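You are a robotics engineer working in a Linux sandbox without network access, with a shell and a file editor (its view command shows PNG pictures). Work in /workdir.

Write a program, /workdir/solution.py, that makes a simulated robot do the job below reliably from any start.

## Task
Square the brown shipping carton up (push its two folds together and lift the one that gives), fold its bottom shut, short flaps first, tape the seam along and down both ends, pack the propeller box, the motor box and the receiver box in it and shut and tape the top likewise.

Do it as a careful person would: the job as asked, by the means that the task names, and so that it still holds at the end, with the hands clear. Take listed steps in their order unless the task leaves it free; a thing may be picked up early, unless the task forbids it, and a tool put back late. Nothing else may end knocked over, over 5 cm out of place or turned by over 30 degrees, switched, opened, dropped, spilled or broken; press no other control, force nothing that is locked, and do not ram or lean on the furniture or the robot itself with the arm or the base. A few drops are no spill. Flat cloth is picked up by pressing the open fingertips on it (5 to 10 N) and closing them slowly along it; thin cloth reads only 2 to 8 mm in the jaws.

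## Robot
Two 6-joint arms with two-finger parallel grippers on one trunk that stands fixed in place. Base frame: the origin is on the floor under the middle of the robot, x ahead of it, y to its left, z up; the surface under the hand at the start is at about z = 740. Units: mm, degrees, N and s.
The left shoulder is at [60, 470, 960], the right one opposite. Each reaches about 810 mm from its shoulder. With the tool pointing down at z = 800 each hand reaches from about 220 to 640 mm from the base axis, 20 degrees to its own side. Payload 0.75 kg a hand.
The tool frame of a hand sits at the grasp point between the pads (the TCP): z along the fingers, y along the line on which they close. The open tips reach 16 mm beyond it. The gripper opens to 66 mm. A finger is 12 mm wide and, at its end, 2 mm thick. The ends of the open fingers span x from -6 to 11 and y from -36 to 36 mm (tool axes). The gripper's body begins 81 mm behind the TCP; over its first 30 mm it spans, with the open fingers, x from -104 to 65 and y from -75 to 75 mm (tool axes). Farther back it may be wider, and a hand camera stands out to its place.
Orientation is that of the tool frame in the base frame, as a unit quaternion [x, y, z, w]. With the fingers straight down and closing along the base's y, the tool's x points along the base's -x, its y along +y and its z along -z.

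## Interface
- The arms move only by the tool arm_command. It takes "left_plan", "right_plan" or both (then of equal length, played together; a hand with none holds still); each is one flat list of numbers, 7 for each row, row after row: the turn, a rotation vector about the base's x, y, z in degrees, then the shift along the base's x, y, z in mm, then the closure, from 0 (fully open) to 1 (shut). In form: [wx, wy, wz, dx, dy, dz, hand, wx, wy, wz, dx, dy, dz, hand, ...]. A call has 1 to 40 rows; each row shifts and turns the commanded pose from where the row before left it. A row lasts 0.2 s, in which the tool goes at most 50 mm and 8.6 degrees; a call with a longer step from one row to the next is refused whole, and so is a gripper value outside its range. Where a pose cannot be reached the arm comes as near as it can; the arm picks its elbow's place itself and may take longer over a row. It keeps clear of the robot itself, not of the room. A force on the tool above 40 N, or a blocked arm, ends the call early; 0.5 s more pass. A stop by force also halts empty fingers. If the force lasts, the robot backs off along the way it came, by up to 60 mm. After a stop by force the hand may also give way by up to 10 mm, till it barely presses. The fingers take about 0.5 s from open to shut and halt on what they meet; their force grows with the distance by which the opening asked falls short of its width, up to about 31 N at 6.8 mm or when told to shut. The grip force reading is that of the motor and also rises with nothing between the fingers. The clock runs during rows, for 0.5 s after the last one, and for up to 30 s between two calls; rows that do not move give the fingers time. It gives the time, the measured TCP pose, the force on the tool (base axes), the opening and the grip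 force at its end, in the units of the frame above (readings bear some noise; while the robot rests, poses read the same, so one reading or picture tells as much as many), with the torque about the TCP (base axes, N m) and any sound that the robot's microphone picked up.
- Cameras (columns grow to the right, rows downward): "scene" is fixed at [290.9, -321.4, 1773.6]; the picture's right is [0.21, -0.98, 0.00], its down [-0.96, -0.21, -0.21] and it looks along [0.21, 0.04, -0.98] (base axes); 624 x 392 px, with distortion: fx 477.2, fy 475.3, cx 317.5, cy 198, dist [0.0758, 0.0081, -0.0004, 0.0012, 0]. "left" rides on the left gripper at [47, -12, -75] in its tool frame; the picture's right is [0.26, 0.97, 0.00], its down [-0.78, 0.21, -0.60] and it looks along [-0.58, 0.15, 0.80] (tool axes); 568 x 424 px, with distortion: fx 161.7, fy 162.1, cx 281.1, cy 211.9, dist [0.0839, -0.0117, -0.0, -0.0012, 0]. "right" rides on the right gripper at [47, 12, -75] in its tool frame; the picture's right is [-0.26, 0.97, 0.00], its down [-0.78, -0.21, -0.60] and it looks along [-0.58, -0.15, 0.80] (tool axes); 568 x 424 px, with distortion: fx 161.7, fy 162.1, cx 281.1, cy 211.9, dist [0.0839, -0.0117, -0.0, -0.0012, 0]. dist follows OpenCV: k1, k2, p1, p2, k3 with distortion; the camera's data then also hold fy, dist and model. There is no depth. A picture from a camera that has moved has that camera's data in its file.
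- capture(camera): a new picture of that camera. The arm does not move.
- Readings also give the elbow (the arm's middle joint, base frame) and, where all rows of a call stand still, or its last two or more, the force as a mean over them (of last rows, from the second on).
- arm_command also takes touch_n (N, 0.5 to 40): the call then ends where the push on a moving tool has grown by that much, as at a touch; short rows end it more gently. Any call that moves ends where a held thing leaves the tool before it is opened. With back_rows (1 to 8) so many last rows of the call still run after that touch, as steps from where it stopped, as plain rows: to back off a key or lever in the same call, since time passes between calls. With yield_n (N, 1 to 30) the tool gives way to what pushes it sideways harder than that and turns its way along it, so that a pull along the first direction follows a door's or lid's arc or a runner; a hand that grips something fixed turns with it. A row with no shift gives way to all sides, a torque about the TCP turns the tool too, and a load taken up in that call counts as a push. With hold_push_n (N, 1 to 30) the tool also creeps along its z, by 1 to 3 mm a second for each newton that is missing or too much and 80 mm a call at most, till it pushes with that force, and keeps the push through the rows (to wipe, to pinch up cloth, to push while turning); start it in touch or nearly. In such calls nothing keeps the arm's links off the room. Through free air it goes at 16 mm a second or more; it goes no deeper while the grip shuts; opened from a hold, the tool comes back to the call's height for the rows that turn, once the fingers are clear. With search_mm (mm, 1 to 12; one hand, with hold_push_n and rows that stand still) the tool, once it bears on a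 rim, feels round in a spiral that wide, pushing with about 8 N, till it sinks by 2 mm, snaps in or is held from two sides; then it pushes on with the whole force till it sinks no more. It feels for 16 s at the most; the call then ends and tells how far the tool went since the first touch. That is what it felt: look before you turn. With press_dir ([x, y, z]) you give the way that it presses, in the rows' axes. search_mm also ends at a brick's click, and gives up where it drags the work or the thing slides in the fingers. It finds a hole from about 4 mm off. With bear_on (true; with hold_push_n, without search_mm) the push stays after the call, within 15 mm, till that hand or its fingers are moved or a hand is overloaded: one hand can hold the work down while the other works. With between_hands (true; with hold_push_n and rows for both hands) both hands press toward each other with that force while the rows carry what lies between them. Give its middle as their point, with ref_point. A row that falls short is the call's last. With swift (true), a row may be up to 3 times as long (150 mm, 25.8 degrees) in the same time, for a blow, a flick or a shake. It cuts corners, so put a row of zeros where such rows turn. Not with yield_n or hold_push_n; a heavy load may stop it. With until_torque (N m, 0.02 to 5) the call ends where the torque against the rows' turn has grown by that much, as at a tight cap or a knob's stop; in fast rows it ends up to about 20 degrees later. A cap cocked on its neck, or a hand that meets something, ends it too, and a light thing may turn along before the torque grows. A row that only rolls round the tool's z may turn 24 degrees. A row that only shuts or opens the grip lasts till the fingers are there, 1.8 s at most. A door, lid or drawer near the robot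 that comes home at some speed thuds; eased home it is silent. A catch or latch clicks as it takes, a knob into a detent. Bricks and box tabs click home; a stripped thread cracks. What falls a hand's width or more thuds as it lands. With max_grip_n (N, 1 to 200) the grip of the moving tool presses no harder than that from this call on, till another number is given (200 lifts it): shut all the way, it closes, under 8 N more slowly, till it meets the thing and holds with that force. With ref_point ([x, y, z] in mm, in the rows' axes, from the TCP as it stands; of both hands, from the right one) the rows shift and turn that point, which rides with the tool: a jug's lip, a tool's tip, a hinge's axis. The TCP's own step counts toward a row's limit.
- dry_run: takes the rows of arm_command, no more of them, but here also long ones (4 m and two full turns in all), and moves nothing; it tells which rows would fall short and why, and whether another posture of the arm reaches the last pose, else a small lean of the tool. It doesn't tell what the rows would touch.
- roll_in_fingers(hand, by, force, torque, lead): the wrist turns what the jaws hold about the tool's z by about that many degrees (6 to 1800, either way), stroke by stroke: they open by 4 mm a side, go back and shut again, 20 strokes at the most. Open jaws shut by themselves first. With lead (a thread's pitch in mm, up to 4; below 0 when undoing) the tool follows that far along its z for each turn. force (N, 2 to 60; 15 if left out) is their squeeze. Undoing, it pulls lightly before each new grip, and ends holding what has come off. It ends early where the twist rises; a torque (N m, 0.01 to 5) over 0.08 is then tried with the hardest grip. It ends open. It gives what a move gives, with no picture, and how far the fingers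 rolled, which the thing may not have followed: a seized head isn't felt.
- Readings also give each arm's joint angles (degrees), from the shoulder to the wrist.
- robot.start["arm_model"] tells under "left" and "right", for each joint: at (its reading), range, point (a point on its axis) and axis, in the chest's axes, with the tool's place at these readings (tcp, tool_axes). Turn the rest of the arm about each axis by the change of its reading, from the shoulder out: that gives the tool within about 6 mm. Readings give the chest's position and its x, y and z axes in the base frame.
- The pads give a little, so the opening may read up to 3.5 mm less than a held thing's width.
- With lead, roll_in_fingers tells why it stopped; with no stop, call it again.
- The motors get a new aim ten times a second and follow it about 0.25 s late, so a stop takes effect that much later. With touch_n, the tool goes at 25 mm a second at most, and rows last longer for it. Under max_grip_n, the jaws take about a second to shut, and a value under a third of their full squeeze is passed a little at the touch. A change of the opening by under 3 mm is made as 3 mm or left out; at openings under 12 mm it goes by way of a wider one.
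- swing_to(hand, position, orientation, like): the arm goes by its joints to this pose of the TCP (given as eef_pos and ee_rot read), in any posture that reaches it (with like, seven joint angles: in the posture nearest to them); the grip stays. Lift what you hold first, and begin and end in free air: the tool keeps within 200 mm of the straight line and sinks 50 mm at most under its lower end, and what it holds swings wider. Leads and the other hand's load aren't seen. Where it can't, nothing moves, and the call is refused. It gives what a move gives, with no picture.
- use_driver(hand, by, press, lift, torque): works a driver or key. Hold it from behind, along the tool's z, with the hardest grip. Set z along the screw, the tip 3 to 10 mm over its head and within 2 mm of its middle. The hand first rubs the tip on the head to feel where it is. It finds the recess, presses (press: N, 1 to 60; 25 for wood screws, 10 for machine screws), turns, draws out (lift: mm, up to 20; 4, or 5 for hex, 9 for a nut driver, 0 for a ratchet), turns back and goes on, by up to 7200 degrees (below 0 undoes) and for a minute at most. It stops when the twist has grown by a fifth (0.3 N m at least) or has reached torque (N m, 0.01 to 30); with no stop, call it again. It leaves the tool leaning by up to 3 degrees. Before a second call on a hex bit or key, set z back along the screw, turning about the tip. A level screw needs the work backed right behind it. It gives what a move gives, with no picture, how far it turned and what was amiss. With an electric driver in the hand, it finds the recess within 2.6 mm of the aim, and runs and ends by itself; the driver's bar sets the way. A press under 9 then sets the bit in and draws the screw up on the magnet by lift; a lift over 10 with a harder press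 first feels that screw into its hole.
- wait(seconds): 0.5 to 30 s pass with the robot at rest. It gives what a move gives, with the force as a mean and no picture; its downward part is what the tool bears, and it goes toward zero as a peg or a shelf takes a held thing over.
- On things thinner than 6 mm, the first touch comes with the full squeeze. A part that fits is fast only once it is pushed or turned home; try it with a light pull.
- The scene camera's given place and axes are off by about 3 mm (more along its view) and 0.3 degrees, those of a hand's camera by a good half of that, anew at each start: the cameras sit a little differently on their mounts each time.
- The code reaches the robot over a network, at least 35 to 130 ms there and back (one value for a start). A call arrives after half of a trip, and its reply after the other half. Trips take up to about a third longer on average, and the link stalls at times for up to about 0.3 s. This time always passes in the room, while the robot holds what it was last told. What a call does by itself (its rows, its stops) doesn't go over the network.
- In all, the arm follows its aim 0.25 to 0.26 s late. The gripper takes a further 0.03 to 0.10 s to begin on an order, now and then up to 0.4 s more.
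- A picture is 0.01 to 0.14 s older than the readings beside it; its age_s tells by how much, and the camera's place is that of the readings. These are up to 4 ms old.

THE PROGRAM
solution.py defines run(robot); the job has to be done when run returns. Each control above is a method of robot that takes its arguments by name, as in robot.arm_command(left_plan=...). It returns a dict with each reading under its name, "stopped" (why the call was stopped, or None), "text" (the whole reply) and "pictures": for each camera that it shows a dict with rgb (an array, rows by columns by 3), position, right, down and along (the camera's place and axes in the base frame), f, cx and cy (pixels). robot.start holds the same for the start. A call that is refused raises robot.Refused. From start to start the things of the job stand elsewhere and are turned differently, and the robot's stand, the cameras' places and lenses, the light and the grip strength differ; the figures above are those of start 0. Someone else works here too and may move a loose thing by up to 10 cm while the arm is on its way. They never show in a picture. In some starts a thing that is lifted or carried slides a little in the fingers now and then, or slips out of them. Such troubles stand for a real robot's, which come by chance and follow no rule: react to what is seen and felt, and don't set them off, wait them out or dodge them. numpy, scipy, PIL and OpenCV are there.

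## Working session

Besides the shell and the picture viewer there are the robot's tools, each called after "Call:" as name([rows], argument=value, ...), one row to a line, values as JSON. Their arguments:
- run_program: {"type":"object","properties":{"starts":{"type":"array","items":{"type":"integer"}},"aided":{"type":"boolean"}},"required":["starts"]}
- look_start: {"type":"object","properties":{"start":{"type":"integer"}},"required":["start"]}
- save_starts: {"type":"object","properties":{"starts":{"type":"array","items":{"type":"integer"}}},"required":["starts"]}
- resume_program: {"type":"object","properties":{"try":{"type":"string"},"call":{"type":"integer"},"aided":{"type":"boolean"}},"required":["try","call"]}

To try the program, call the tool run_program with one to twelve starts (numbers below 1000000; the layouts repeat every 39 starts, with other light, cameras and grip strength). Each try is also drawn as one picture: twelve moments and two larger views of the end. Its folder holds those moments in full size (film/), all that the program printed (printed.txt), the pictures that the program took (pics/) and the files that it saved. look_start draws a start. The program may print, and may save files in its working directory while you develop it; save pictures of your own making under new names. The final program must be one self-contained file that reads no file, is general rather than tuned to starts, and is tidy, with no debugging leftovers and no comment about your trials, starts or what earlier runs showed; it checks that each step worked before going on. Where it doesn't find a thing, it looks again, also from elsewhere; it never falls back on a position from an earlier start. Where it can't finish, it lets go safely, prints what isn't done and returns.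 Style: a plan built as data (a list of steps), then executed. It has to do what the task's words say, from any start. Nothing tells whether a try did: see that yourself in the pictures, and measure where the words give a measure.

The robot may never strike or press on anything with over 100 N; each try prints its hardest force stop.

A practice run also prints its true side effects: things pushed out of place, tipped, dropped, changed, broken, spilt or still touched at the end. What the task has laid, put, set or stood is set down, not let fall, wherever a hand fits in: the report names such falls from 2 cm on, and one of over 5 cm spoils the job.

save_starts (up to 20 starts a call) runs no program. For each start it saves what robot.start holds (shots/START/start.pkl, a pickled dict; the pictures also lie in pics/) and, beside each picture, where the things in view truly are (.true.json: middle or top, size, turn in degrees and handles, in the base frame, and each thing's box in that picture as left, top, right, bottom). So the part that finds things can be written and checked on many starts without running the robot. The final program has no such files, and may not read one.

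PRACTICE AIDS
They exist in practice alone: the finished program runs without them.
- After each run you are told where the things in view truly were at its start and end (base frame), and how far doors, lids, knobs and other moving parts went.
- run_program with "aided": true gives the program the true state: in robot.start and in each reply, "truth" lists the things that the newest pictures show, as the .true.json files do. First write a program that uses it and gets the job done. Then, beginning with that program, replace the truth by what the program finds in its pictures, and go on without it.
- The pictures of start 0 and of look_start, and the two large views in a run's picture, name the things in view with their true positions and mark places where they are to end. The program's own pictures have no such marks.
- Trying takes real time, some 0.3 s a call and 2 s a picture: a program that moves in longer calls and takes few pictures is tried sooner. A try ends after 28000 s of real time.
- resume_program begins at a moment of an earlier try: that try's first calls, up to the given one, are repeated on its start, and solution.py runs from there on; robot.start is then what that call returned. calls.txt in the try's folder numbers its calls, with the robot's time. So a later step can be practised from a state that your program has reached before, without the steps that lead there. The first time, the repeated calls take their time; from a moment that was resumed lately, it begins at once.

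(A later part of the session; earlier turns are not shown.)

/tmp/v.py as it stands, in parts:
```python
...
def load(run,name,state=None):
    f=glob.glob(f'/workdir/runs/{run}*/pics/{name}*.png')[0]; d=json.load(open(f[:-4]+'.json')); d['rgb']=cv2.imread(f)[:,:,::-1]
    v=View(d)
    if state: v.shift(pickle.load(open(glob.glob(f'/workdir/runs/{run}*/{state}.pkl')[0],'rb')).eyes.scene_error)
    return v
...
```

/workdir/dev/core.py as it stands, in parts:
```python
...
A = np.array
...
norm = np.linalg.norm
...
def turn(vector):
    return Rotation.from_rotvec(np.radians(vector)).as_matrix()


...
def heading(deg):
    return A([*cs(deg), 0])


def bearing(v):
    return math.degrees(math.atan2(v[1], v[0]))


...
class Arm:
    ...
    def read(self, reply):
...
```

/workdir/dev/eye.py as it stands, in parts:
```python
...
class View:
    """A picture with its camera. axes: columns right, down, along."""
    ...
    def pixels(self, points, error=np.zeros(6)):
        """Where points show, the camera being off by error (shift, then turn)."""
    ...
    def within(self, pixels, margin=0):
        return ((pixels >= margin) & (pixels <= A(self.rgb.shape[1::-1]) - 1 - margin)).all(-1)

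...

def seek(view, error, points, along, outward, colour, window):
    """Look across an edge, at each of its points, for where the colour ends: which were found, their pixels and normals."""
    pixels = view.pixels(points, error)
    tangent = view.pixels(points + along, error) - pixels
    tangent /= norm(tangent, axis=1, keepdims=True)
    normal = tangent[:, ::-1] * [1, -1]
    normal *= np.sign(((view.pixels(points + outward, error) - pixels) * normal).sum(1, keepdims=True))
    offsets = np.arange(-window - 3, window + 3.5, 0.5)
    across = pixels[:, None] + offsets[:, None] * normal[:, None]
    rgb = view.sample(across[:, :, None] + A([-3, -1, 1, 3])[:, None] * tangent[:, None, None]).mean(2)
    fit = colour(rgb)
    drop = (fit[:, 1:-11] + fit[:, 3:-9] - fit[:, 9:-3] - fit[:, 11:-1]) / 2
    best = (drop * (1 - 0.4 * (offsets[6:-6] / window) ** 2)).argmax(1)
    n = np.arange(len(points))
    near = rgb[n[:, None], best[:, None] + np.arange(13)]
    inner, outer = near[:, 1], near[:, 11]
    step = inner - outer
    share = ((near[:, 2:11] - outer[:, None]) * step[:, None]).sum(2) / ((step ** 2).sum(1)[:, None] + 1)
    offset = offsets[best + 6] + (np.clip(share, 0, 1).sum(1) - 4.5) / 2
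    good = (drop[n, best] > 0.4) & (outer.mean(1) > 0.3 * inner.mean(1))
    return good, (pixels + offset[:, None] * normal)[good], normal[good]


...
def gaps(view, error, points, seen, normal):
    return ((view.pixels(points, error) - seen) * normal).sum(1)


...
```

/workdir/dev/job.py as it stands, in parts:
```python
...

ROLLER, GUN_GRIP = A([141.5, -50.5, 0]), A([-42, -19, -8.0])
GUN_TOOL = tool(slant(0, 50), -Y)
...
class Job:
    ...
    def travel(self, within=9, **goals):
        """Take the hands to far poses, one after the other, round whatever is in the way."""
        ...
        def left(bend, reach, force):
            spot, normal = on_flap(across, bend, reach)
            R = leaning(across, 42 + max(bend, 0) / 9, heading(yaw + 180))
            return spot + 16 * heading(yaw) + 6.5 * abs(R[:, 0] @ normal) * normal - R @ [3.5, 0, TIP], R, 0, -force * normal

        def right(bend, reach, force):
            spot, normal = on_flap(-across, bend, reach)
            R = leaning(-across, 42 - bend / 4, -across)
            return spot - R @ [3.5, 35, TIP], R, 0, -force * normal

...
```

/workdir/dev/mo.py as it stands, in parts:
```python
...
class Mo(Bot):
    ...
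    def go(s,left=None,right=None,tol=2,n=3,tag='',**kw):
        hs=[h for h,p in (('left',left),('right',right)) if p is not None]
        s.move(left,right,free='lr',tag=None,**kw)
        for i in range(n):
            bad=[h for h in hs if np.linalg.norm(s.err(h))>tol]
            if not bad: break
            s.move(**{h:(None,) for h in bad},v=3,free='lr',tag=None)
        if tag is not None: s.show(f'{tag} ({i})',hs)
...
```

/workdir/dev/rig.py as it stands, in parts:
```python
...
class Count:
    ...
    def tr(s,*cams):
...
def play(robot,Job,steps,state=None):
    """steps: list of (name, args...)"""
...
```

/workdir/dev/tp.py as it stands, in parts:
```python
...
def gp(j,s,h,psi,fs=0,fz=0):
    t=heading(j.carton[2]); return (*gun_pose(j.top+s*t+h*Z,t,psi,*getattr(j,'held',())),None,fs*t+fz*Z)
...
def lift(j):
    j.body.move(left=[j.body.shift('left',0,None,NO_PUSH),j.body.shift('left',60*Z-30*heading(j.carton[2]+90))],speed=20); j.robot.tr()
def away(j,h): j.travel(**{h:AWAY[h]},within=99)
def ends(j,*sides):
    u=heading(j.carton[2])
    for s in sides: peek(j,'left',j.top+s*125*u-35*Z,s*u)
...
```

```bash
cd /workdir; W=150 dev/L tail -n +14
```

```text
/workdir/runs/064_start31
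[153 217s]  L p[357 35 1002] e[0 1 -5] r[1 0 0] F[2 -2 -5] w66 R p[309 -146 934] e[-2 2 0] r[0 0 0] F[5 4 17] w66
[154 219s]  L p[345 -16 1001] e[8 5 -3] r[0 0 1] F[-4 12 1] w66 R p[309 -145 934] e[-2 3 0] r[1 0 0] F[-2 -6 13] w66
    truth [400.0, -19.0, 876.0] 160.0 90 BBF=90 fBF=25 LBF=94 RBF=95 fTF=2 BW=92 LW=88 RW=88
[156 221s]  L p[336 -44 980] e[11 8 -7] r[1 0 1] F[-5 15 2] w66 R p[309 -146 934] e[-1 2 0] r[0 0 0] F[0 -2 17] w66
    truth [399.0, -20.0, 876.0] 160.0 90 BBF=90 fBF=56 LBF=94 RBF=95 BW=92 LW=88 RW=88
[158 223s]  L p[316 -78 945] e[1 3 -4] r[0 0 0] F[2 0 9] w66 R p[309 -148 934] e[-2 1 0] r[0 0 0] F[2 2 18] w66
    truth [399.0, -21.0, 876.0] 160.0 90 BBF=90 fBF=89 LBF=94 RBF=95 BW=92 LW=88 RW=88
[160 224s]  L p[316 -78 944] e[1 3 -5] r[0 0 0] F[0 1 19] w66 R p[308 -147 934] e[-2 1 0] r[0 0 0] F[-1 -2 -4] w66
[161 226s]  R p[296 -185 1013] e[-1 1 -2] r[0 0 1] F[0 1 -6] w66
   route right 1
[162 228s]  R p[250 -397 1041] e[0 3 1] r[0 0 0] F[6 2 3] w66
    truth [399.0, -21.0, 876.0] 160.0 90 BBF=90 fBF=89 LBF=94 RBF=95 BW=92 LW=88 RW=88
   saved 164
== seetop
   carton [ 369.   -98.3 -200.3   87.8   90.    90.    90.    90. ] 0.81
    true [('c inside', {'name': 'brown shipping carton inside', 'top': [369.0, -103.0, 921.0], 'size': [228.0, 158.0], 'yaw': 160.0})]
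   saved 165
== take_gun
   route right 1
[166 234s]  R p[392 -503 850] e[0 2 -2] r[0 0 0] F[1 0 3] w53
[167 237s]  R p[413 -499 763] e[3 -2 1] r[0 0 0] F[-3 0 5] w53
[168 238s]  R p[409 -497 761] e[-1 0 -1] r[0 0 0] F[4 -2 2] w53
[169 239s]  R p[409 -497 761] e[-1 0 -1] r[0 0 0] F[0 -1 -2] w22
[170 245s]  R p[466 -474 961] e[0 1 -1] r[0 0 0] F[2 0 -11] w22
    truth [399.0, -22.0, 876.0] 160.0 90 BBF=90 fBF=89 LBF=94 RBF=95 BW=92 LW=88 RW=88
    roller [ 650. -433.  979.] [-379.6  217.1   48. ] psi -55 cant 57 tcp [-45. -19.  -9.] slip [-2. -1.  0.]
   saved 172
== approach
   route right 3
[173 253s]  R p[543 -153 1060] e[-4 2 0] r[0 0 1] F[-14 -6 -9] w22
[174 254s]  R p[548 -157 1061] e[1 -1 1] r[0 0 0] F[-14 -6 -9] w22
      ro [-165.   -2.  -69.] psi 86 cant -1 yaw -1 tcp [-56. -15.  -9.] [ 1. -1. -1.] [399.0, -22.0, 876.0] 160.0
[176 255s]  R p[540 -151 1064] e[0 1 -5] r[0 1 0] F[-1 0 -9] w22
[177 256s]  R p[541 -151 1066] e[1 1 -3] r[0 0 0] F[7 3 -5] w22
[178 257s]  R p[540 -151 1066] e[0 1 -4] r[0 0 0] F[19 8 -1] w22
      ro [-148.   -1.  -64.] psi 89 cant 0 yaw 1 tcp [-56. -15.  -9.] [-0. -1. -1.] [399.0, -22.0, 876.0] 160.0
   saved 179
== lay [(-137, -60, 88), (-135, -60, 88, 6)] (-135, -40, 86, 6) (-135, -22, 82, 6) (-135, -8, 76, 5) (-133, 6, 68, 3) [(-126, 15, 62, 1.5), (-112, 14,
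[180 258s]  R p[521 -144 1068] e[-4 3 -2] r[0 0 1] F[17 4 -2] w22
      ro [-135.   -0.  -62.] psi 86 cant -0 yaw -5 tcp [-56. -14.  -8.] [ 3. -1. -3.] [399.0, -22.0, 876.0] 160.0
[182 259s] [('heard', 'rip')] R p[517 -141 1089] e[-3 4 -2] r[0 0 2] F[7 0 -10] w22
      ro [-136.   -7.  -42.] psi 85 cant -1 yaw 4 tcp [-56. -15.  -8.] [-3. -2. -4.] [399.0, -22.0, 876.0] 160.0
[184 261s]  R p[503 -143 1108] e[-1 1 -2] r[0 0 2] F[8 0 -9] w22
      ro [-135.    3.  -24.] psi 81 cant 0 yaw -1 tcp [-57. -14.  -7.] [-3. -1. -4.] [399.0, -22.0, 876.0] 160.0
[186 262s] [('heard', 'rip')] R p[485 -135 1125] e[-1 1 1] r[0 0 2] F[19 6 2] w22
      ro [-136.    1.   -7.] psi 75 cant -0 yaw -3 tcp [-56. -14.  -7.] [-2. -1. -5.] [399.0, -22.0, 876.0] 160.0
[188 264s]  R p[450 -119 1141] e[-8 7 7] r[1 1 1] F[11 7 4] w22
      ro [-110.   -7.   11.] psi 72 cant -1 yaw -2 tcp [-56. -13.  -6.] [-1. -2. -2.] [399.0, -22.0, 876.0] 160.0
[190 266s] [('heard', 'rip')] R p[404 -109 1130] e[-4 5 1] r[1 0 1] F[6 7 7] w22
      ro [-100.    2.   10.] psi 61 cant -0 yaw -2 tcp [-55. -14.  -6.] [-0. -2. -1.] [399.0, -22.0, 876.0] 160.0
[192 267s]  R p[392 -102 1126] e[-8 8 -3] r[-1 0 3] F[6 4 10] w22
      ro [-98.   1.  10.] psi 57 cant 1 yaw -2 tcp [-54. -13.  -6.] [-1. -1. -4.] [399.0, -22.0, 876.0] 160.0
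[194 268s] [('heard', 'rip')] R p[379 -100 1129] e[-11 6 1] r[0 1 2] F[0 -1 0] w22
      ro [-75.   2.   9.] psi 60 cant 0 yaw -1 tcp [-55. -13.  -6.] [-1. -1. -4.] [399.0, -22.0, 876.0] 160.0
[196 269s]  R p[386 -105 1134] e[-5 -1 6] r[1 0 0] F[-4 -5 -10] w22
      ro [-71.   5.  10.] psi 64 cant -0 yaw -1 tcp [-56. -14.  -6.] [ 1. -1. -1.] [399.0, -22.0, 876.0] 160.0
   saved 197
== hop
[198 273s]  L p[338 -19 945] e[1 1 -4] r[0 -1 0] F[2 -3 20] w66
    truth [399.0, -22.0, 876.0] 160.0 90 BBF=90 fBF=90 LBF=94 RBF=95 BW=92 LW=88 RW=88
    roller [ 434. -127.  942.] [-71.    4.6  10.6] psi 64 cant -0 tcp [-56. -14.  -6.] slip [ 1. -1. -1.]
   saved 199
== lay (-80, 9, 52, 3, -10) (-50, 9, 42, 4, -10) (-15, 9, 38, 4, -10) (20, 9, 36, 4, -10) (55, 9, 35, 4, -10) (90, 9, 34, 4, -10) (110, 9, 33, 4, -10)
[200 275s]  R p[350 -86 1117] e[-9 3 -1] r[0 1 2] F[5 7 7] w22
      ro [-72.   3.  10.] psi 51 cant 1 yaw -1 tcp [-54. -14.  -5.] [-0. -0. -2.] [399.0, -21.0, 876.0] 160.0
[202 277s] [('heard', 'rip')] R p[294 -66 1095] e[-10 2 -4] r[-1 1 2] F[2 0 7] w22
      ro [-44.  -4.   9.] psi 40 cant 0 yaw -2 tcp [-54. -13.  -4.] [-2. -1. -5.] [399.0, -21.0, 876.0] 160.0
[204 279s] [('heard', 'rip')] R p[251 -55 1087] e[-10 1 -3] r[-2 1 2] F[1 -7 1] w23
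      ro [-9.  4.  9.] psi 36 cant 2 yaw -2 tcp [-54. -13.  -4.] [-2. -1. -6.] [399.0, -21.0, 876.0] 160.0
[206 281s] [('heard', 'rip')] R p[215 -39 1084] e[-9 0 -2] r[-2 0 3] F[1 -7 3] w23
      ro [26.  1.  9.] psi 35 cant 2 yaw -2 tcp [-54. -13.  -3.] [-2. -1. -6.] [399.0, -21.0, 876.0] 160.0
[208 282s] [('heard', 'rip')] R p[180 -28 1081] e[-10 -1 -2] r[-2 0 3] F[2 -9 2] w23
      ro [61. -1. 10.] psi 34 cant 2 yaw -3 tcp [-54. -13.  -3.] [-2. -1. -7.] [399.0, -21.0, 876.0] 160.0
[210 284s] [('heard', 'rip')] R p[144 -15 1080] e[-10 0 0] r[-2 0 3] F[3 -8 2] w23
      ro [99.  3.  9.] psi 34 cant 3 yaw -3 tcp [-53. -12.  -3.] [-2. -1. -6.] [399.0, -21.0, 876.0] 160.0
[212 285s] [('heard', 'rip')] R p[120 -7 1077] e[-13 -1 -1] r[-2 1 3] F[2 -8 1] w23
      ro [123.   0.   7.] psi 33 cant 2 yaw -3 tcp [-53. -12.  -3.] [-2. -1. -6.] [399.0, -21.0, 876.0] 160.0
   saved 213
```

```bash
cd /workdir; cat > solution.py <<'E'
import sys; sys.path.insert(0,'/workdir/dev')
from tp import *
def out(j):
    j.body.go(right=gp(j,175,-50,50),within=9); j.robot.tr('scene'); j.travel(right=gp(j,150,100,35)); lift(j); ends(j,1,-1); away(j,'left'); j.robot.tr()
steps=[(lay,(130,6,32,1,-4),(139,-4,30,-1,-2),(135,-12,30,-5,-2),(135,-30,30,-7,-2),(135,-55,30,-7,-2)),(lay,(135,-55,42,-7,0),(137,-55,52,-7,0),(141,-55,62,-7,0),(146,-55,72,-7,0)),out]
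def run(robot):
    play(robot,Job,steps,'064_start31/213.pkl')
E
```

```text
(no output)
```

Call:
resume_program(try="064_start31", call=213, aided=true)

```text
start 31: the program ran to its end; ended at 306 s after 23 calls; force stops 0; side effects: spares gun is still touched; picture: runs/065_start31/film.png
truly, at the start (base frame, mm): brown shipping carton middle [416.0, -46.0, 742.0], turned -87.0 degrees; propeller box middle [431.0, 207.0, 757.0], turned -108.0 degrees; brown shipping carton inside top [371.0, -48.0, 828.0], turned -87.0 degrees; motor box middle [327.0, 258.0, 760.0], turned 94.0 degrees; receiver box middle [642.0, 177.0, 755.0], turned 137.0 degrees; brown shipping carton left bottom flap middle [324.0, -15.0, 749.0], turned to 0.0 degrees (shut 90.0, open 0.0); brown shipping carton front bottom flap middle [322.0, -50.0, 742.0], turned to 0.0 degrees (shut 90.0, open 0.0); brown shipping carton left wall middle [414.0, -11.0, 749.0], turned to 2.0 degrees (shut 90.0, open 0.0); brown shipping carton back bottom flap middle [330.0, -220.0, 752.0], turned to 0.0 degrees (shut 90.0, open 0.0); brown shipping carton left top flap middle [504.0, -6.0, 749.0], turned to 0.0 degrees (shut 90.0, open 0.0); brown shipping carton back wall middle [424.0, -215.0, 752.0], turned to 178.0 degrees (shut 90.0, open 0.0); brown shipping carton front top flap middle [510.0, -41.0, 742.0], turned to 0.0 degrees (shut 90.0, open 0.0); brown shipping carton back top flap middle [518.0, -211.0, 752.0], turned to 0.0 degrees (shut 90.0, open 0.0)
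truly, at the end (base frame, mm): brown shipping carton middle [399.0, -22.0, 876.0], turned 160.0 degrees; propeller box middle [430.0, 234.0, 757.0], turned -109.0 degrees; brown shipping carton inside top [369.0, -103.0, 921.0], turned 160.0 degrees; motor box middle [327.0, 258.0, 760.0], turned 94.0 degrees; receiver box middle [642.0, 177.0, 755.0], turned 137.0 degrees; red tape gun middle [149.0, -12.0, 1156.0], turned -19.0 degrees; brown shipping carton front bottom flap middle [384.0, -62.0, 927.0], turned to 90.4 degrees (shut 90.0, open 0.0); brown shipping carton right bottom flap middle [293.0, -76.0, 919.0], turned to 95.1 degrees (shut 90.0, open 0.0); brown shipping carton back bottom flap middle [351.0, -143.0, 927.0], turned to 90.2 degrees (shut 90.0, open 0.0); brown shipping carton right wall middle [253.0, -61.0, 876.0], turned to 89.0 degrees (shut 90.0, open 0.0); brown shipping carton left bottom flap middle [442.0, -129.0, 921.0], turned to 93.6 degrees (shut 90.0, open 0.0); brown shipping carton front top flap middle [399.0, -22.0, 783.0], turned to 0.2 degrees (shut 90.0, open 0.0); brown shipping carton back wall middle [336.0, -184.0, 876.0], turned to 91.0 degrees (shut 90.0, open 0.0); brown shipping carton left wall middle [482.0, -145.0, 876.0], turned to 89.0 degrees (shut 90.0, open 0.0); brown shipping carton right top flap middle [254.0, -61.0, 787.0], turned to 1.1 degrees (shut 90.0, open 0.0); brown shipping carton back top flap middle [337.0, -183.0, 783.0], turned to 0.6 degrees (shut 90.0, open 0.0)
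truly, parts that move: brown shipping carton left bottom flap turns from 90 (shut) to 0 (open) degrees: 0 at the start, 0 to 95.8 on the way, 93.6 at the end; brown shipping carton front bottom flap turns from 90 (shut) to 0 (open) degrees: 0 at the start, -1.3 to 90.4 on the way, 90.4 at the end; brown shipping carton left wall turns from 90 (shut) to 0 (open) degrees: 2 at the start, 2 to 89 on the way, 89 at the end; brown shipping carton back bottom flap turns from 90 (shut) to 0 (open) degrees: 0 at the start, -27.4 to 90.5 on the way, 90.2 at the end; brown shipping carton left top flap turns from 90 (shut) to 0 (open) degrees: 0 at the start, -1 to 0 on the way, -1 at the end; brown shipping carton back wall turns from 90 (shut) to 0 (open) degrees: 178 at the start, 91 to 178 on the way, 91 at the end; brown shipping carton front top flap turns from 90 (shut) to 0 (open) degrees: 0 at the start, 0 to 2 on the way, 0.2 at the end; brown shipping carton back top flap turns from 90 (shut) to 0 (open) degrees: 0 at the start, -0.9 to 0.9 on the way, 0.6 at the end
```

```bash
cd /workdir; W=150 dev/L; python3 - <<'E'
import cv2,glob,numpy as np
d=sorted(glob.glob('runs/*'))[-1]
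f=sorted(glob.glob(d+'/pics/*left.png')); g=sorted(glob.glob(d+'/pics/*scene.png'))
ims=[cv2.imread(x) for x in f[-2:]]+[cv2.resize(cv2.imread(g[-1])[130:342,150:434],(568,424))]
cv2.imwrite('v/a.png',np.hstack(ims))
E
```

```text
/workdir/runs/065_start31
== lay (130, 6, 32, 1, -4) (139, -4, 30, -1, -2) (135, -12, 30, -5, -2) (135, -30, 30, -7, -2) (135, -55, 30, -7, -2)
[214 287s]  R p[110 -2 1070] e[-4 -4 -2] r[1 2 -1] F[3 -9 -7] w21
      ro [163.  73.  -5.] psi 39 cant 15 yaw 12 tcp [-53. -13.  -7.] [ 2. 18.  1.] [399.0, -22.0, 876.0] 160.0
[216 289s]  R p[120 49 1058] e[4 -3 2] r[1 1 -1] F[0 1 0] w22
      ro [137. -44.  -8.] psi 32 cant -0 yaw 0 tcp [-55. -14.  -8.] [ 3. 17.  1.] [399.0, -22.0, 876.0] 160.0
[218 290s]  R p[119 24 1046] e[9 -3 -3] r[1 2 -2] F[-6 14 -6] w22
      ro [137. -15. -27.] psi 34 cant -1 yaw 3 tcp [-55. -13.  -8.] [ 1. 18.  3.] [399.0, -22.0, 876.0] 160.0
[220 292s] [('heard', 'rip')] R p[122 13 1030] e[15 -6 -1] r[2 2 -3] F[-3 3 0] w23
      ro [136.  -7. -50.] psi 37 cant -3 yaw 5 tcp [-56. -14.  -9.] [-2. 19.  7.] [399.0, -22.0, 876.0] 160.0
[222 293s]  R p[116 11 1009] e[11 -5 3] r[3 3 -3] F[-5 3 1] w24
      ro [138.   2. -68.] psi 36 cant -2 yaw 5 tcp [-56. -13.  -9.] [-4. 21.  9.] [399.0, -22.0, 876.0] 160.0
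   saved 223
== lay (135, -55, 42, -7, 0) (137, -55, 52, -7, 0) (141, -55, 62, -7, 0) (146, -55, 72, -7, 0)
[224 295s]  R p[143 3 1035] e[9 -3 0] r[3 3 -2] F[-6 11 -8] w24
      ro [137.  -4. -64.] psi 46 cant -2 yaw 5 tcp [-56. -14.  -9.] [-6. 22.  9.] [399.0, -22.0, 876.0] 160.0
[226 297s] [('heard', 'snap')] R p[167 -8 1056] e[8 -3 1] r[3 3 -3] F[-5 13 -8] w24
      ro [141.  -5. -60.] psi 56 cant -1 yaw 3 tcp [-57. -13.  -9.] [-6. 23.  9.] [399.0, -20.0, 876.0] 160.0
[228 298s]  R p[191 -22 1076] e[7 -4 8] r[3 2 -2] F[-5 13 -4] w24
      ro [144.  -5. -51.] psi 65 cant -2 yaw 3 tcp [-57. -14.  -9.] [-7. 23.  9.] [399.0, -21.0, 876.0] 160.0
[230 300s]  R p[216 -34 1087] e[5 -3 11] r[3 2 -2] F[-4 12 -1] w24
      ro [147.  -4. -46.] psi 74 cant -2 yaw 2 tcp [-57. -14.  -9.] [-7. 22.  8.] [399.0, -21.0, 876.0] 160.0
   saved 231
== out
[232 301s]  R p[113 4 1064] e[-1 -2 7] r[1 1 0] F[1 -9 -4] w23
    truth [399.0, -22.0, 876.0] 160.0 90 BBF=90 fBF=90 LBF=94 RBF=95 BW=91 LW=89 RW=89
    roller [206. -33. 888.] [175.2  -5.2 -42.8] psi 50 cant -1 tcp [-57. -14.  -8.] slip [-6. 21.  7.]
   route right 3
[234 304s]  R p[100 12 1174] e[2 0 0] r[0 0 0] F[2 -9 -8] w23
[235 306s]  L p[349 10 1004] e[1 1 -5] r[0 0 0] F[1 -1 -6] w66
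    truth [399.0, -22.0, 876.0] 160.0 90 BBF=90 fBF=90 LBF=94 RBF=95 BW=91 LW=89 RW=89
    roller [ 234.  -41. 1035.] [146.7  -7.3 104.4] psi 34 cant 0 tcp [-56. -14.  -7.] slip [-5. 21.  7.]
   peek 44.967813489984536
^^^^^^^^
  File "/workdir/dev/tp.py", line 36, in ends
    for s in sides: peek(j,'left',j.top+s*125*u-35*Z,s*u)
                    ~~~~^^^^^^^^^^^^^^^^^^^^^^^^^^^^^^^^^
  File "/workdir/dev/tp.py", line 30, in peek
    print('   peek',best[0]); j.travel(**{hand:best[1:]},within=99); j.robot.tr(hand)
                              ~~~~~~~~^^^^^^^^^^^^^^^^^^^^^^^^^^^^^
  File "/workdir/dev/job.py", line 139, in travel
    way = route(hand, body[hand].aim, body[hand].solve(p, R, None), self.loads[hand], solids); print('   route', hand, len(way))
  File "/workdir/dev/job.py", line 94, in route
    raise Trouble(f"the {hand} hand finds no free way")
core.Trouble: the left hand finds no free way
```

View /workdir/v/a.png

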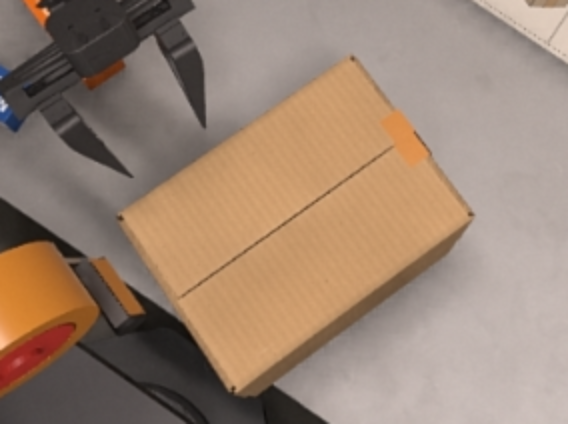

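```bash
cd /workdir; ls runs/064_start31/film runs/065_start31/film; python3 - <<'E'
import cv2,glob,numpy as np
f=sorted(glob.glob('runs/064_start31/film/*'))[-3:]+sorted(glob.glob('runs/065_start31/film/*'))[-5:]
print(f, cv2.imread(f[0]).shape)
ims=[cv2.imread(x) for x in f]
h,w=ims[0].shape[:2]
ims=[cv2.resize(i[int(h*.3):int(h*.9),int(w*.15):int(w*.7)],(430,300),interpolation=cv2.INTER_CUBIC) for i in ims]
cv2.imwrite('v/a.png',np.vstack([np.hstack(ims[:4]),np.hstack(ims[4:])]))
E
```

```text
runs/064_start31/film:
00_182s.png
01_193s.png
02_209s.png
03_212s.png
04_219s.png
05_221s.png
06_228s.png
07_228s.png
08_245s.png
09_258s.png
10_273s.png
11_285s.png

runs/065_start31/film:
00_198s.png
01_209s.png
02_221s.png
03_234s.png
04_253s.png
05_266s.png
06_266s.png
07_281s.png
08_297s.png
09_301s.png
10_306s.png
11_306s.png
['runs/064_start31/film/09_258s.png', 'runs/064_start31/film/10_273s.png', 'runs/064_start31/film/11_285s.png', 'runs/065_start31/film/07_281s.png', 'runs/065_start31/film/08_297s.png', 'runs/065_start31/film/09_301s.png', 'runs/065_start31/film/10_306s.png', 'runs/065_start31/film/11_306s.png'] (400, 640, 3)
```

View /workdir/v/a.png

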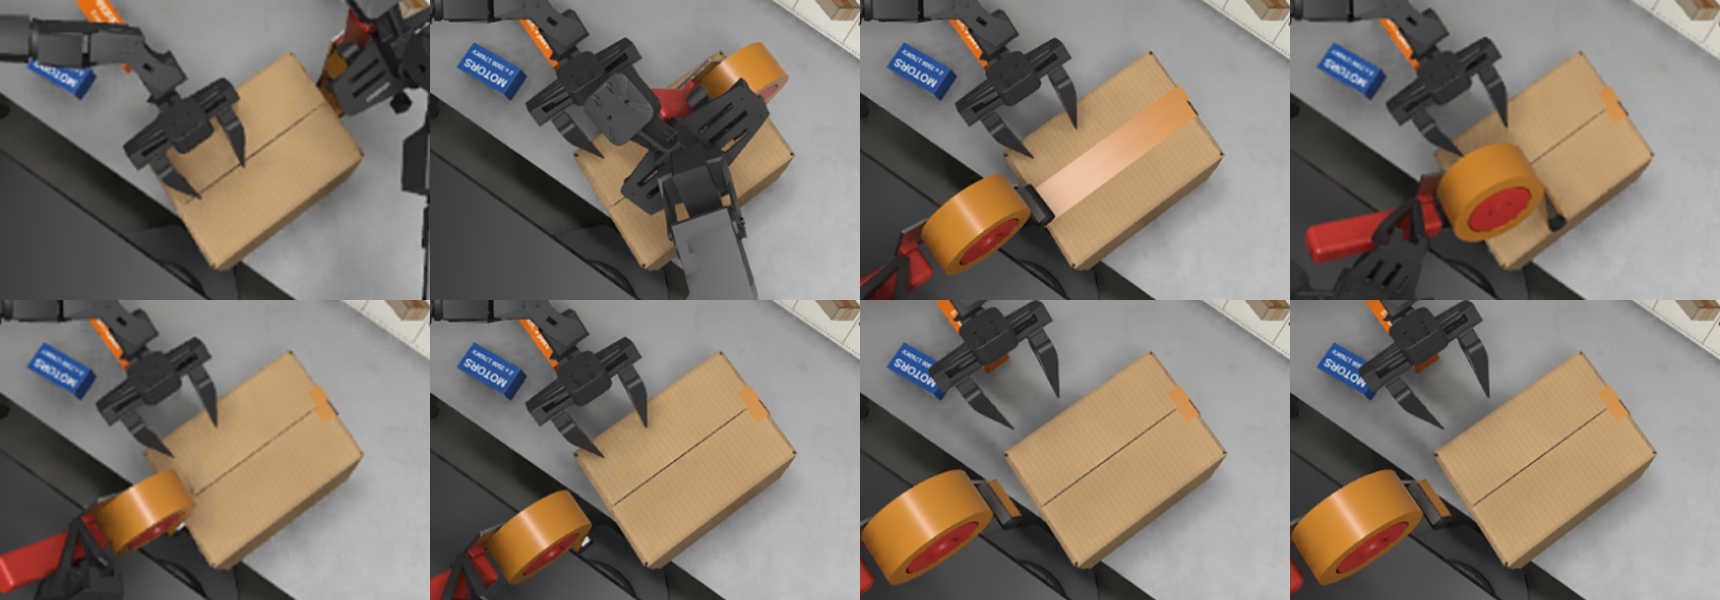

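```bash
cd /workdir; python3 - <<'E'
import json,glob
d=json.load(open('shots/31/pics/000_scene.true.json')); d=d['things'] if isinstance(d,dict) else d
for t in d:
    if 'carton' not in t['name']: print(t)
print(open(sorted(glob.glob('runs/064_start31/pics/*right.json'))[-1]).read())
import cv2,numpy as np
f=sorted(glob.glob('runs/064_start31/pics/*right.png'))
a=cv2.imread(f[-3])[:260,30:330]; b=cv2.imread('runs/060_start31/pics/226_right.png')[:260,30:330]
cv2.imwrite('v/a.png',cv2.resize(np.hstack([a,b]),None,fx=2.6,fy=2.6,interpolation=cv2.INTER_CUBIC))
for im in (a,b):
  print([im[y,x,::-1].tolist() for x,y in ((100,105),(120,60),(170,140),(230,160),(225,220),(20,150))])
E
```

```text
{'name': 'propeller box', 'centre': [431.0, 207.0, 757.0], 'size': [140.0, 45.0, 35.0], 'yaw': -108.0, 'tilt': 0, 'foot_top_z': [740.0, 775.0], 'box': [164, 114, 225, 181]}
{'name': 'motor box', 'centre': [327.0, 258.0, 760.0], 'size': [90.0, 48.0, 40.0], 'yaw': 94.0, 'tilt': 0, 'foot_top_z': [740.0, 780.0], 'box': [114, 151, 171, 196]}
{'name': 'receiver box', 'centre': [642.0, 177.0, 755.0], 'size': [100.0, 55.0, 30.0], 'yaw': 137.0, 'tilt': 0, 'foot_top_z': [740.0, 770.0], 'box': [239, 61, 291, 98]}
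{"position": [75.2, -84.9, 1081.3], "right": [-0.6771, 0.4096, -0.6113], "down": [-0.4077, 0.4828, 0.7751], "along": [0.6126, 0.7741, -0.1599], "f": 161.7, "cx": 281.1, "cy": 211.9, "fy": 162.1, "dist": [0.0839, -0.0117, -0.0, -0.0012, 0], "model": "radial", "age_s": 0.043}
[[164, 112, 56], [155, 60, 55], [167, 106, 39], [104, 39, 36], [53, 17, 15], [196, 197, 193]]
[[239, 168, 69], [244, 91, 81], [106, 72, 43], [241, 104, 97], [232, 118, 113], [165, 162, 157]]
```

View /workdir/v/a.png

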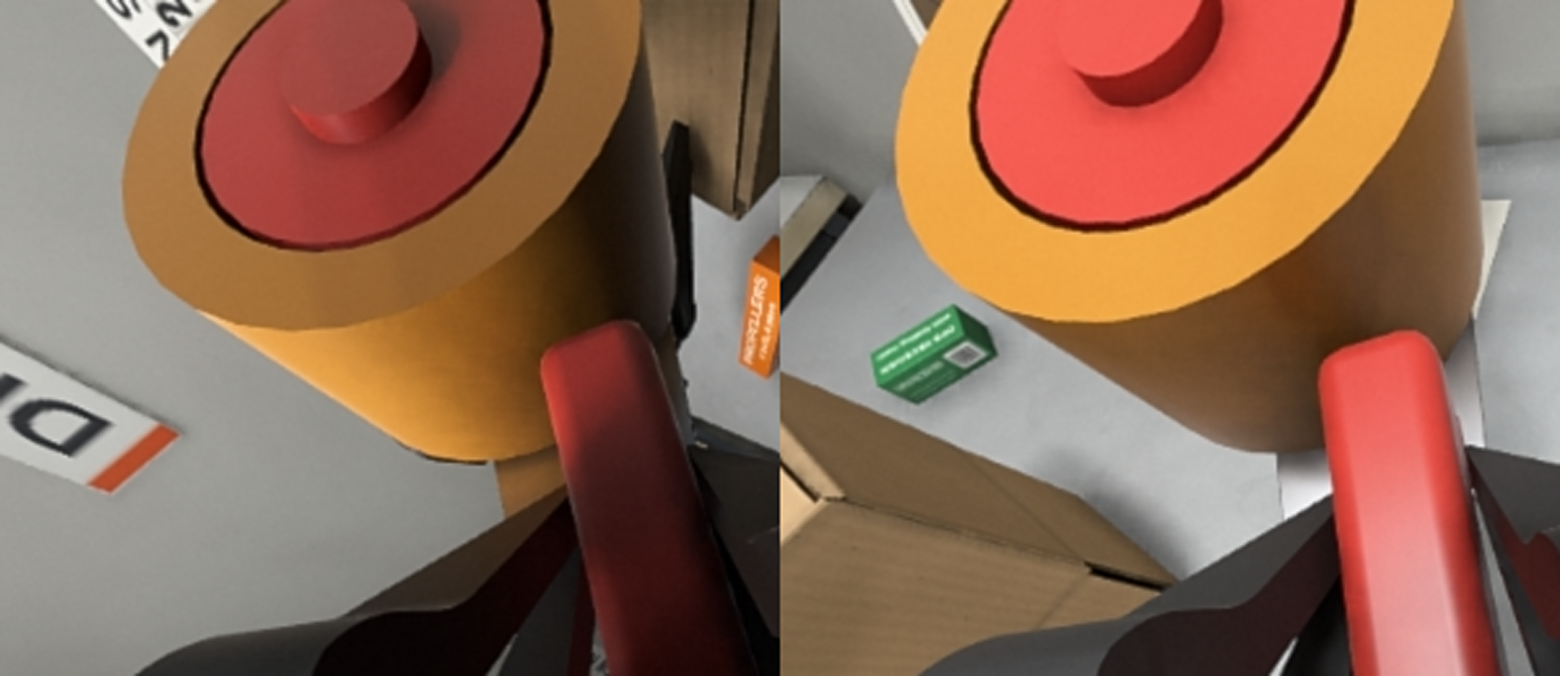

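```bash
cd /workdir; cat >> dev/eye.py <<'E'


# ---------------------------------------------------------------- the tape gun

ROLL, ROLLER = A([37.5, 7.5, 0]), A([141.5, -50.5, 0])
RIM, HUB, FACE = 55.0, 37.0, 24.0


def orange(rgb):
    r, g, b = np.moveaxis(rgb, -1, 0)
    return np.clip(np.minimum(g - b, 1.5 * (r - g)) / (r + 20) / 0.22, 0, 1)


def red(rgb):
    r, g, b = np.moveaxis(rgb, -1, 0)
    return np.clip((r - g - abs(g - b)) / (r + 20) / 0.35, 0, 1)


def gun_edges(eye):
    """Edges of the tape gun seen from a place, in its own axes: (points, along, outward, colour) for each kind."""
    radial = A([heading(a) for a in range(0, 360, 6)])
    round_, toward = np.cross(Z, radial), (eye - ROLL) * [1, 1, 0]
    far = radial @ toward < RIM
    edges = [(ROLL + FACE * Z + HUB * radial, round_, -radial, orange),
             ((ROLL + FACE * Z + RIM * radial)[far], round_[far], radial[far], orange)]
    for side in (1, -1):
        if norm(toward) > RIM + 10:
            out = heading(bearing(toward) + side * math.degrees(math.acos(RIM / norm(toward))))
            edges.append((ROLL + RIM * out + np.outer(np.arange(-18, 20, 4), Z), Z, out, orange))
        corner = A([0, -17 + side * 10.5, 15.5]) if side * (eye[1] + 17) < 12 else A([0, -17 + side * 11.5, -14])
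        edges.append((corner + np.outer(np.r_[-48:-28:3, -145:-50:12], X), X, side * Y, red))
    edges.append((A([-25.5, -17, 16]) + np.outer([-6, -3, 0, 3, 6], Y), Y, X, red))
    return edges


def match_gun(view, pose, spread, windows):
    """Fit pose(values), the gun's place and axes, to a picture. Returns the values and how much of the hub's rim fits."""
    values = np.zeros(len(spread))
    for window in windows:
        p, R = pose(values)
        found = []
        for points, along, outward, colour in gun_edges(R.T @ (view.place - p)):
            world = p + points @ R.T
            keep = view.within(view.pixels(world), 3) & ((world - view.place) @ view.axes[:, 2] > 20)
            along, outward = (np.broadcast_to(v, points.shape)[keep] @ R.T / 2 for v in (along, outward))
            good, *edge = seek(view, np.zeros(6), world[keep], along, outward, colour, window, 0) if keep.any() else (keep[:0], *np.zeros((2, 0, 2)))
            found.append((points[keep][good], *edge))
        points, seen, normal = map(np.concatenate, zip(*found))

        def misses(x):
            p, R = pose(x)
            return gaps(view, np.zeros(6), p + points @ R.T, seen, normal)

        scale = max(window / 4, 0.7)
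        values = least_squares(lambda x: np.r_[np.arcsinh(misses(x) / scale), x / spread], values, max_nfev=12).x
    match_gun.dbg = points, seen, misses(values), [len(f[0]) for f in found]
    return values, (abs(misses(values)[:len(found[0][0])]) < 1.2).sum() / 60
E
python3 - <<'E'
s=open('/workdir/dev/eye.py').read()
s=s.replace("def seek(view, error, points, along, outward, colour, window):","def seek(view, error, points, along, outward, colour, window, darkest=0.3):").replace("(outer.mean(1) > 0.3 * inner.mean(1))","(outer.mean(1) >= darkest * inner.mean(1))")
open('/workdir/dev/eye.py','w').write(s)
s=open('/workdir/dev/job.py').read()
s=s.replace("ROLLER, GUN_GRIP = A([141.5, -50.5, 0]), A([-42, -19, -8.0])","GUN_GRIP = A([-42, -19, -8.0])")
open('/workdir/dev/job.py','w').write(s)
E
cat > /tmp/gv.py <<'E'
import sys,pickle,glob,json; sys.path.insert(0,'/workdir/dev')
from tp import *
import eye
j=pickle.load(open('/workdir/runs/064_start31/213.pkl','rb')); place,axes=j.eyes.mounts['right']
def load(f):
    d=json.load(open(f[:-4]+'.json')); d['rgb']=cv2.imread(f)[:,:,::-1]; return View(d)
def pose(x):
    hand=turn(x[3:])@GUN_TOOL; return -hand.T@(GUN_GRIP+x[:3]),hand.T
ims=[]
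fs=[f for r in ('060','064','065') for f in sorted(glob.glob(f'/workdir/runs/{r}_start31/pics/*right.png'))]
for f in fs[::int(sys.argv[1])]:
    v=load(f); v.place,v.axes=place,axes; t=time.time()
    x,sh=match_gun(v,pose,A([8,1,6,4,10,5.]),(40,25,12,6,3,2)); P,seen,m,n=match_gun.dbg
    print(f[14:17],f[-13:-10],GUN_GRIP+x[:3],x[3:],round(sh,2),n,A([np.median(a) if len(a) else 0 for a in np.split(m,np.cumsum(n)[:-1])]),'%.1fs'%(time.time()-t))
    im=cv2.imread(f); p,R=pose(x)
    for u in seen: cv2.circle(im,tuple(int(a+.5) for a in u),1,(255,0,0),-1)
    for e in gun_edges(R.T@(place-p)):
        for u in v.pixels(p+e[0]@R.T): cv2.circle(im,tuple(int(a+.5) for a in u),0,(0,255,0),-1)
    ims.append(im[:330,30:360])
k=len(ims)//3
cv2.imwrite('/workdir/v/a.png',cv2.resize(np.hstack([ims[0],ims[k+1],ims[-1]]),None,fx=1.7,fy=1.7))
E
python3 /tmp/gv.py 2
```

```text
060 209 [-49.  -18.8  -3.6] [ 0.4 20.1  0.8] 0.3 [23, 10, 0, 14, 1, 12, 0] [-0.2 -0.4  0.   1.5  0.5  0.4  0. ] 0.1s
060 213 [-51.3 -19.1  -5.4] [-0.8  9.7 -1.7] 0.4 [28, 11, 8, 13, 9, 8, 5] [ 0.2 -0.4 -0.1  1.9  0.3  0.5 -1.6] 0.0s
060 217 [-52.8 -19.1  -7.5] [-1.1  0.7 -1.7] 0.5 [34, 13, 9, 13, 10, 11, 5] [ 0.1  0.   0.   2.3  0.1  0.6 -0.1] 0.0s
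060 221 [-52.8 -18.5  -9.3] [-0.   0.4 -1.9] 0.55 [33, 13, 9, 11, 10, 8, 5] [-0.5 -0.3  0.1  3.2 -0.   0.7  2.7] 0.0s
060 226 [-52.5 -18.2  -9.6] [-0.   0.2 -2. ] 0.55 [33, 13, 8, 12, 10, 8, 5] [-0.5 -0.3  0.1  3.  -0.2  0.7  2.4] 0.0s
064 216 [-57.5 -19.1  -3.9] [-0.7 -1.4 -1.9] 0.52 [39, 15, 10, 10, 10, 15, 5] [-0.1 -0.3 -0.3  3.3  0.4  0.6 -0.5] 0.0s
064 223 [-56.4 -17.6  -5.5] [-1.1 -1.9 -3.6] 0.57 [39, 11, 6, 12, 6, 13, 5] [ 0.1  0.1  1.3  1.7 -0.1 -0.7 -0.2] 0.0s
064 227 [-56.4 -17.2  -5.5] [-1.1 -1.7 -5. ] 0.58 [40, 8, 1, 12, 2, 13, 5] [ 0.1  0.   1.4  1.5  0.6 -0.9 -0.5] 0.0s
064 231 [-58.5 -18.7  -3.7] [-0.8 -1.2 -2.8] 0.48 [39, 12, 5, 8, 10, 13, 5] [-0.1 -0.3 -0.4  2.3  0.2  0.2 -0.7] 0.0s
064 235 [-57.2 -17.2  -4.6] [-0.9 -1.  -4.9] 0.53 [39, 13, 4, 11, 10, 12, 5] [-0.1 -0.   0.9  2.3 -0.2 -0.8 -0.5] 0.0s
064 239 [-58.2 -18.9  -4. ] [-0.9 -1.2 -1.8] 0.5 [38, 11, 5, 7, 10, 11, 5] [-0.2 -0.1 -0.2  1.9 -0.6  0.3 -0.9] 0.0s
064 246 [-57.1 -17.1  -4.9] [-1.5 -1.5 -5.6] 0.57 [40, 15, 5, 10, 10, 12, 5] [-0.1 -0.1  0.9  1.7 -0.2 -0.4 -0.4] 0.0s
064 250 [-58.  -16.2  -4. ] [-2.  -1.2 -8. ] 0.55 [41, 16, 4, 10, 10, 10, 5] [-0.2 -0.1 -0.3  0.7 -0.   0.4  0.1] 0.1s
064 254 [-58.3 -16.2  -3.8] [-2.  -1.1 -8.1] 0.55 [42, 16, 0, 10, 10, 10, 5] [-0.2 -0.1  0.   0.7  0.   0.2 -0. ] 0.1s
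065 260 [-59.8 -21.2  -6.5] [ 1.7 17.4 -1.2] 0.22 [20, 7, 0, 5, 10, 7, 5] [ 0.5  0.6  0.  -0.2  0.4 -0.  -0. ] 0.1s
065 264 [-60.  -21.5  -6. ] [ 1.8 18.  -0.9] 0.2 [19, 7, 0, 5, 10, 9, 5] [ 0.8  0.3  0.  -0.1  0.3 -0.1 -0.3] 0.1s
065 268 [-60.1 -19.3  -8.1] [-2.6 19.   5.1] 0.15 [10, 5, 0, 12, 10, 10, 5] [ 0.1 -0.2  0.   2.   0.1  0.1 -0.3] 0.1s
065 272 [-58.4 -17.2 -10.6] [-4.5 20.3  6.9] 0.08 [5, 3, 0, 13, 10, 8, 5] [-0.  -1.2  0.   1.5 -0.1  0.2 -0.2] 0.1s
065 277 [-58.3 -19.1  -9.4] [-9.1 16.1  7.3] 0.02 [2, 0, 0, 11, 7, 11, 5] [-1.1  0.   0.   0.5 -1.6  0.4 -0.3] 0.1s
```

View /workdir/v/a.png

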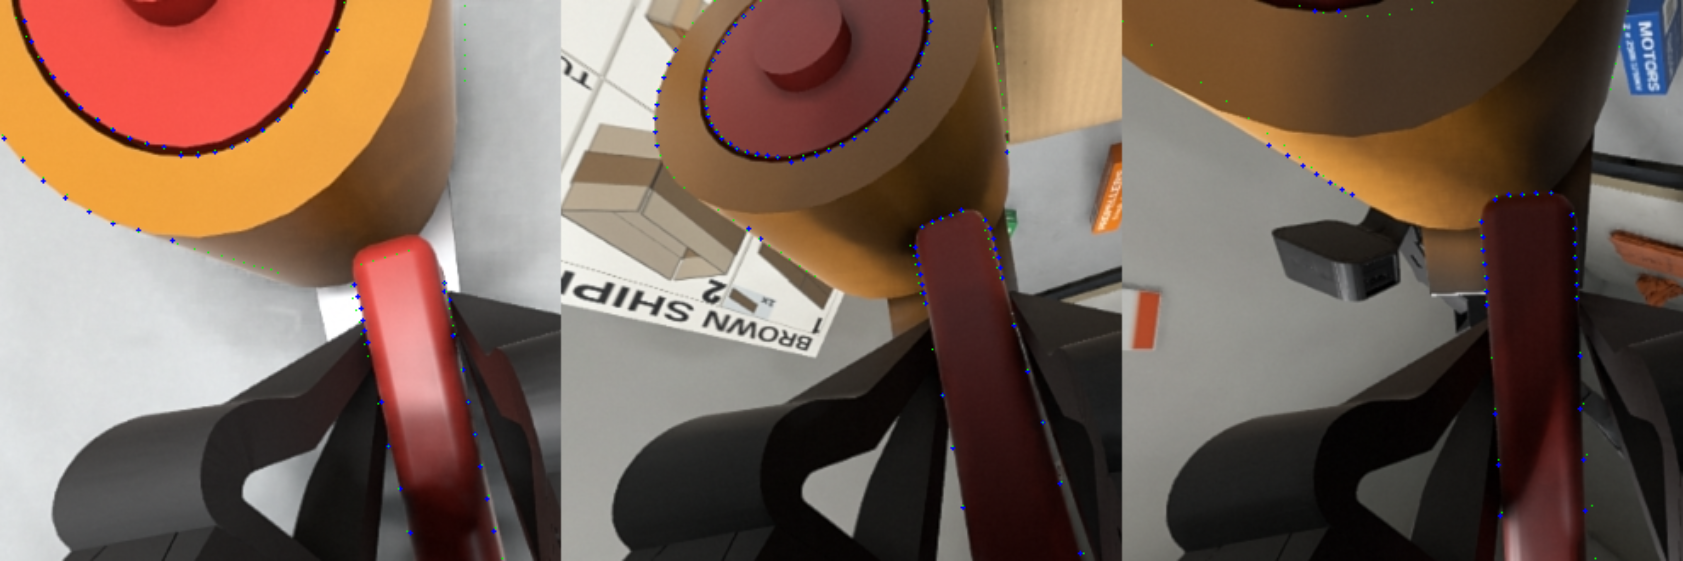

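```bash
cd /workdir; sed -i 's/corner = A(\[0, -17 + side \* 10.5, 15.5\])/corner = A([0, -17.3 + side * 10, 15.5])/' dev/eye.py; python3 - <<'E'
import cv2,glob,numpy as np
f=['runs/064_start31/film/09_258s.png','runs/064_start31/film/10_273s.png','runs/065_start31/film/04_253s.png','runs/065_start31/film/05_266s.png']
ims=[cv2.imread(x) for x in f]
h,w=ims[0].shape[:2]
ims=[cv2.resize(i[int(h*.25):int(h*.9),int(w*.3):int(w*.85)],(560,400),interpolation=cv2.INTER_CUBIC) for i in ims]
cv2.imwrite('v/a.png',np.vstack([np.hstack(ims[:2]),np.hstack(ims[2:])]))
E
sed -n 168,214p runs/065_start31/calls.txt | cut -c1-120 | grep -v capture | head -30; cat runs/065_start31/printed.txt
```

```text
168 237.6 s arm_command
169 239.2 s arm_command
170 244.6 s arm_command
173 252.9 s arm_command
174 253.8 s arm_command
176 254.7 s arm_command
177 255.7 s arm_command
178 256.8 s arm_command
180 258.2 s arm_command
182 259.5 s arm_command
184 260.9 s arm_command
186 262.4 s arm_command
188 264.0 s arm_command
190 266.4 s arm_command
192 267.5 s arm_command
194 268.6 s arm_command
196 269.6 s arm_command
198 273.3 s arm_command
200 275.0 s arm_command
202 277.2 s arm_command
204 279.1 s arm_command
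206 281.0 s arm_command
208 282.6 s arm_command
210 284.3 s arm_command
212 285.6 s arm_command
214 286.9 s arm_command
```

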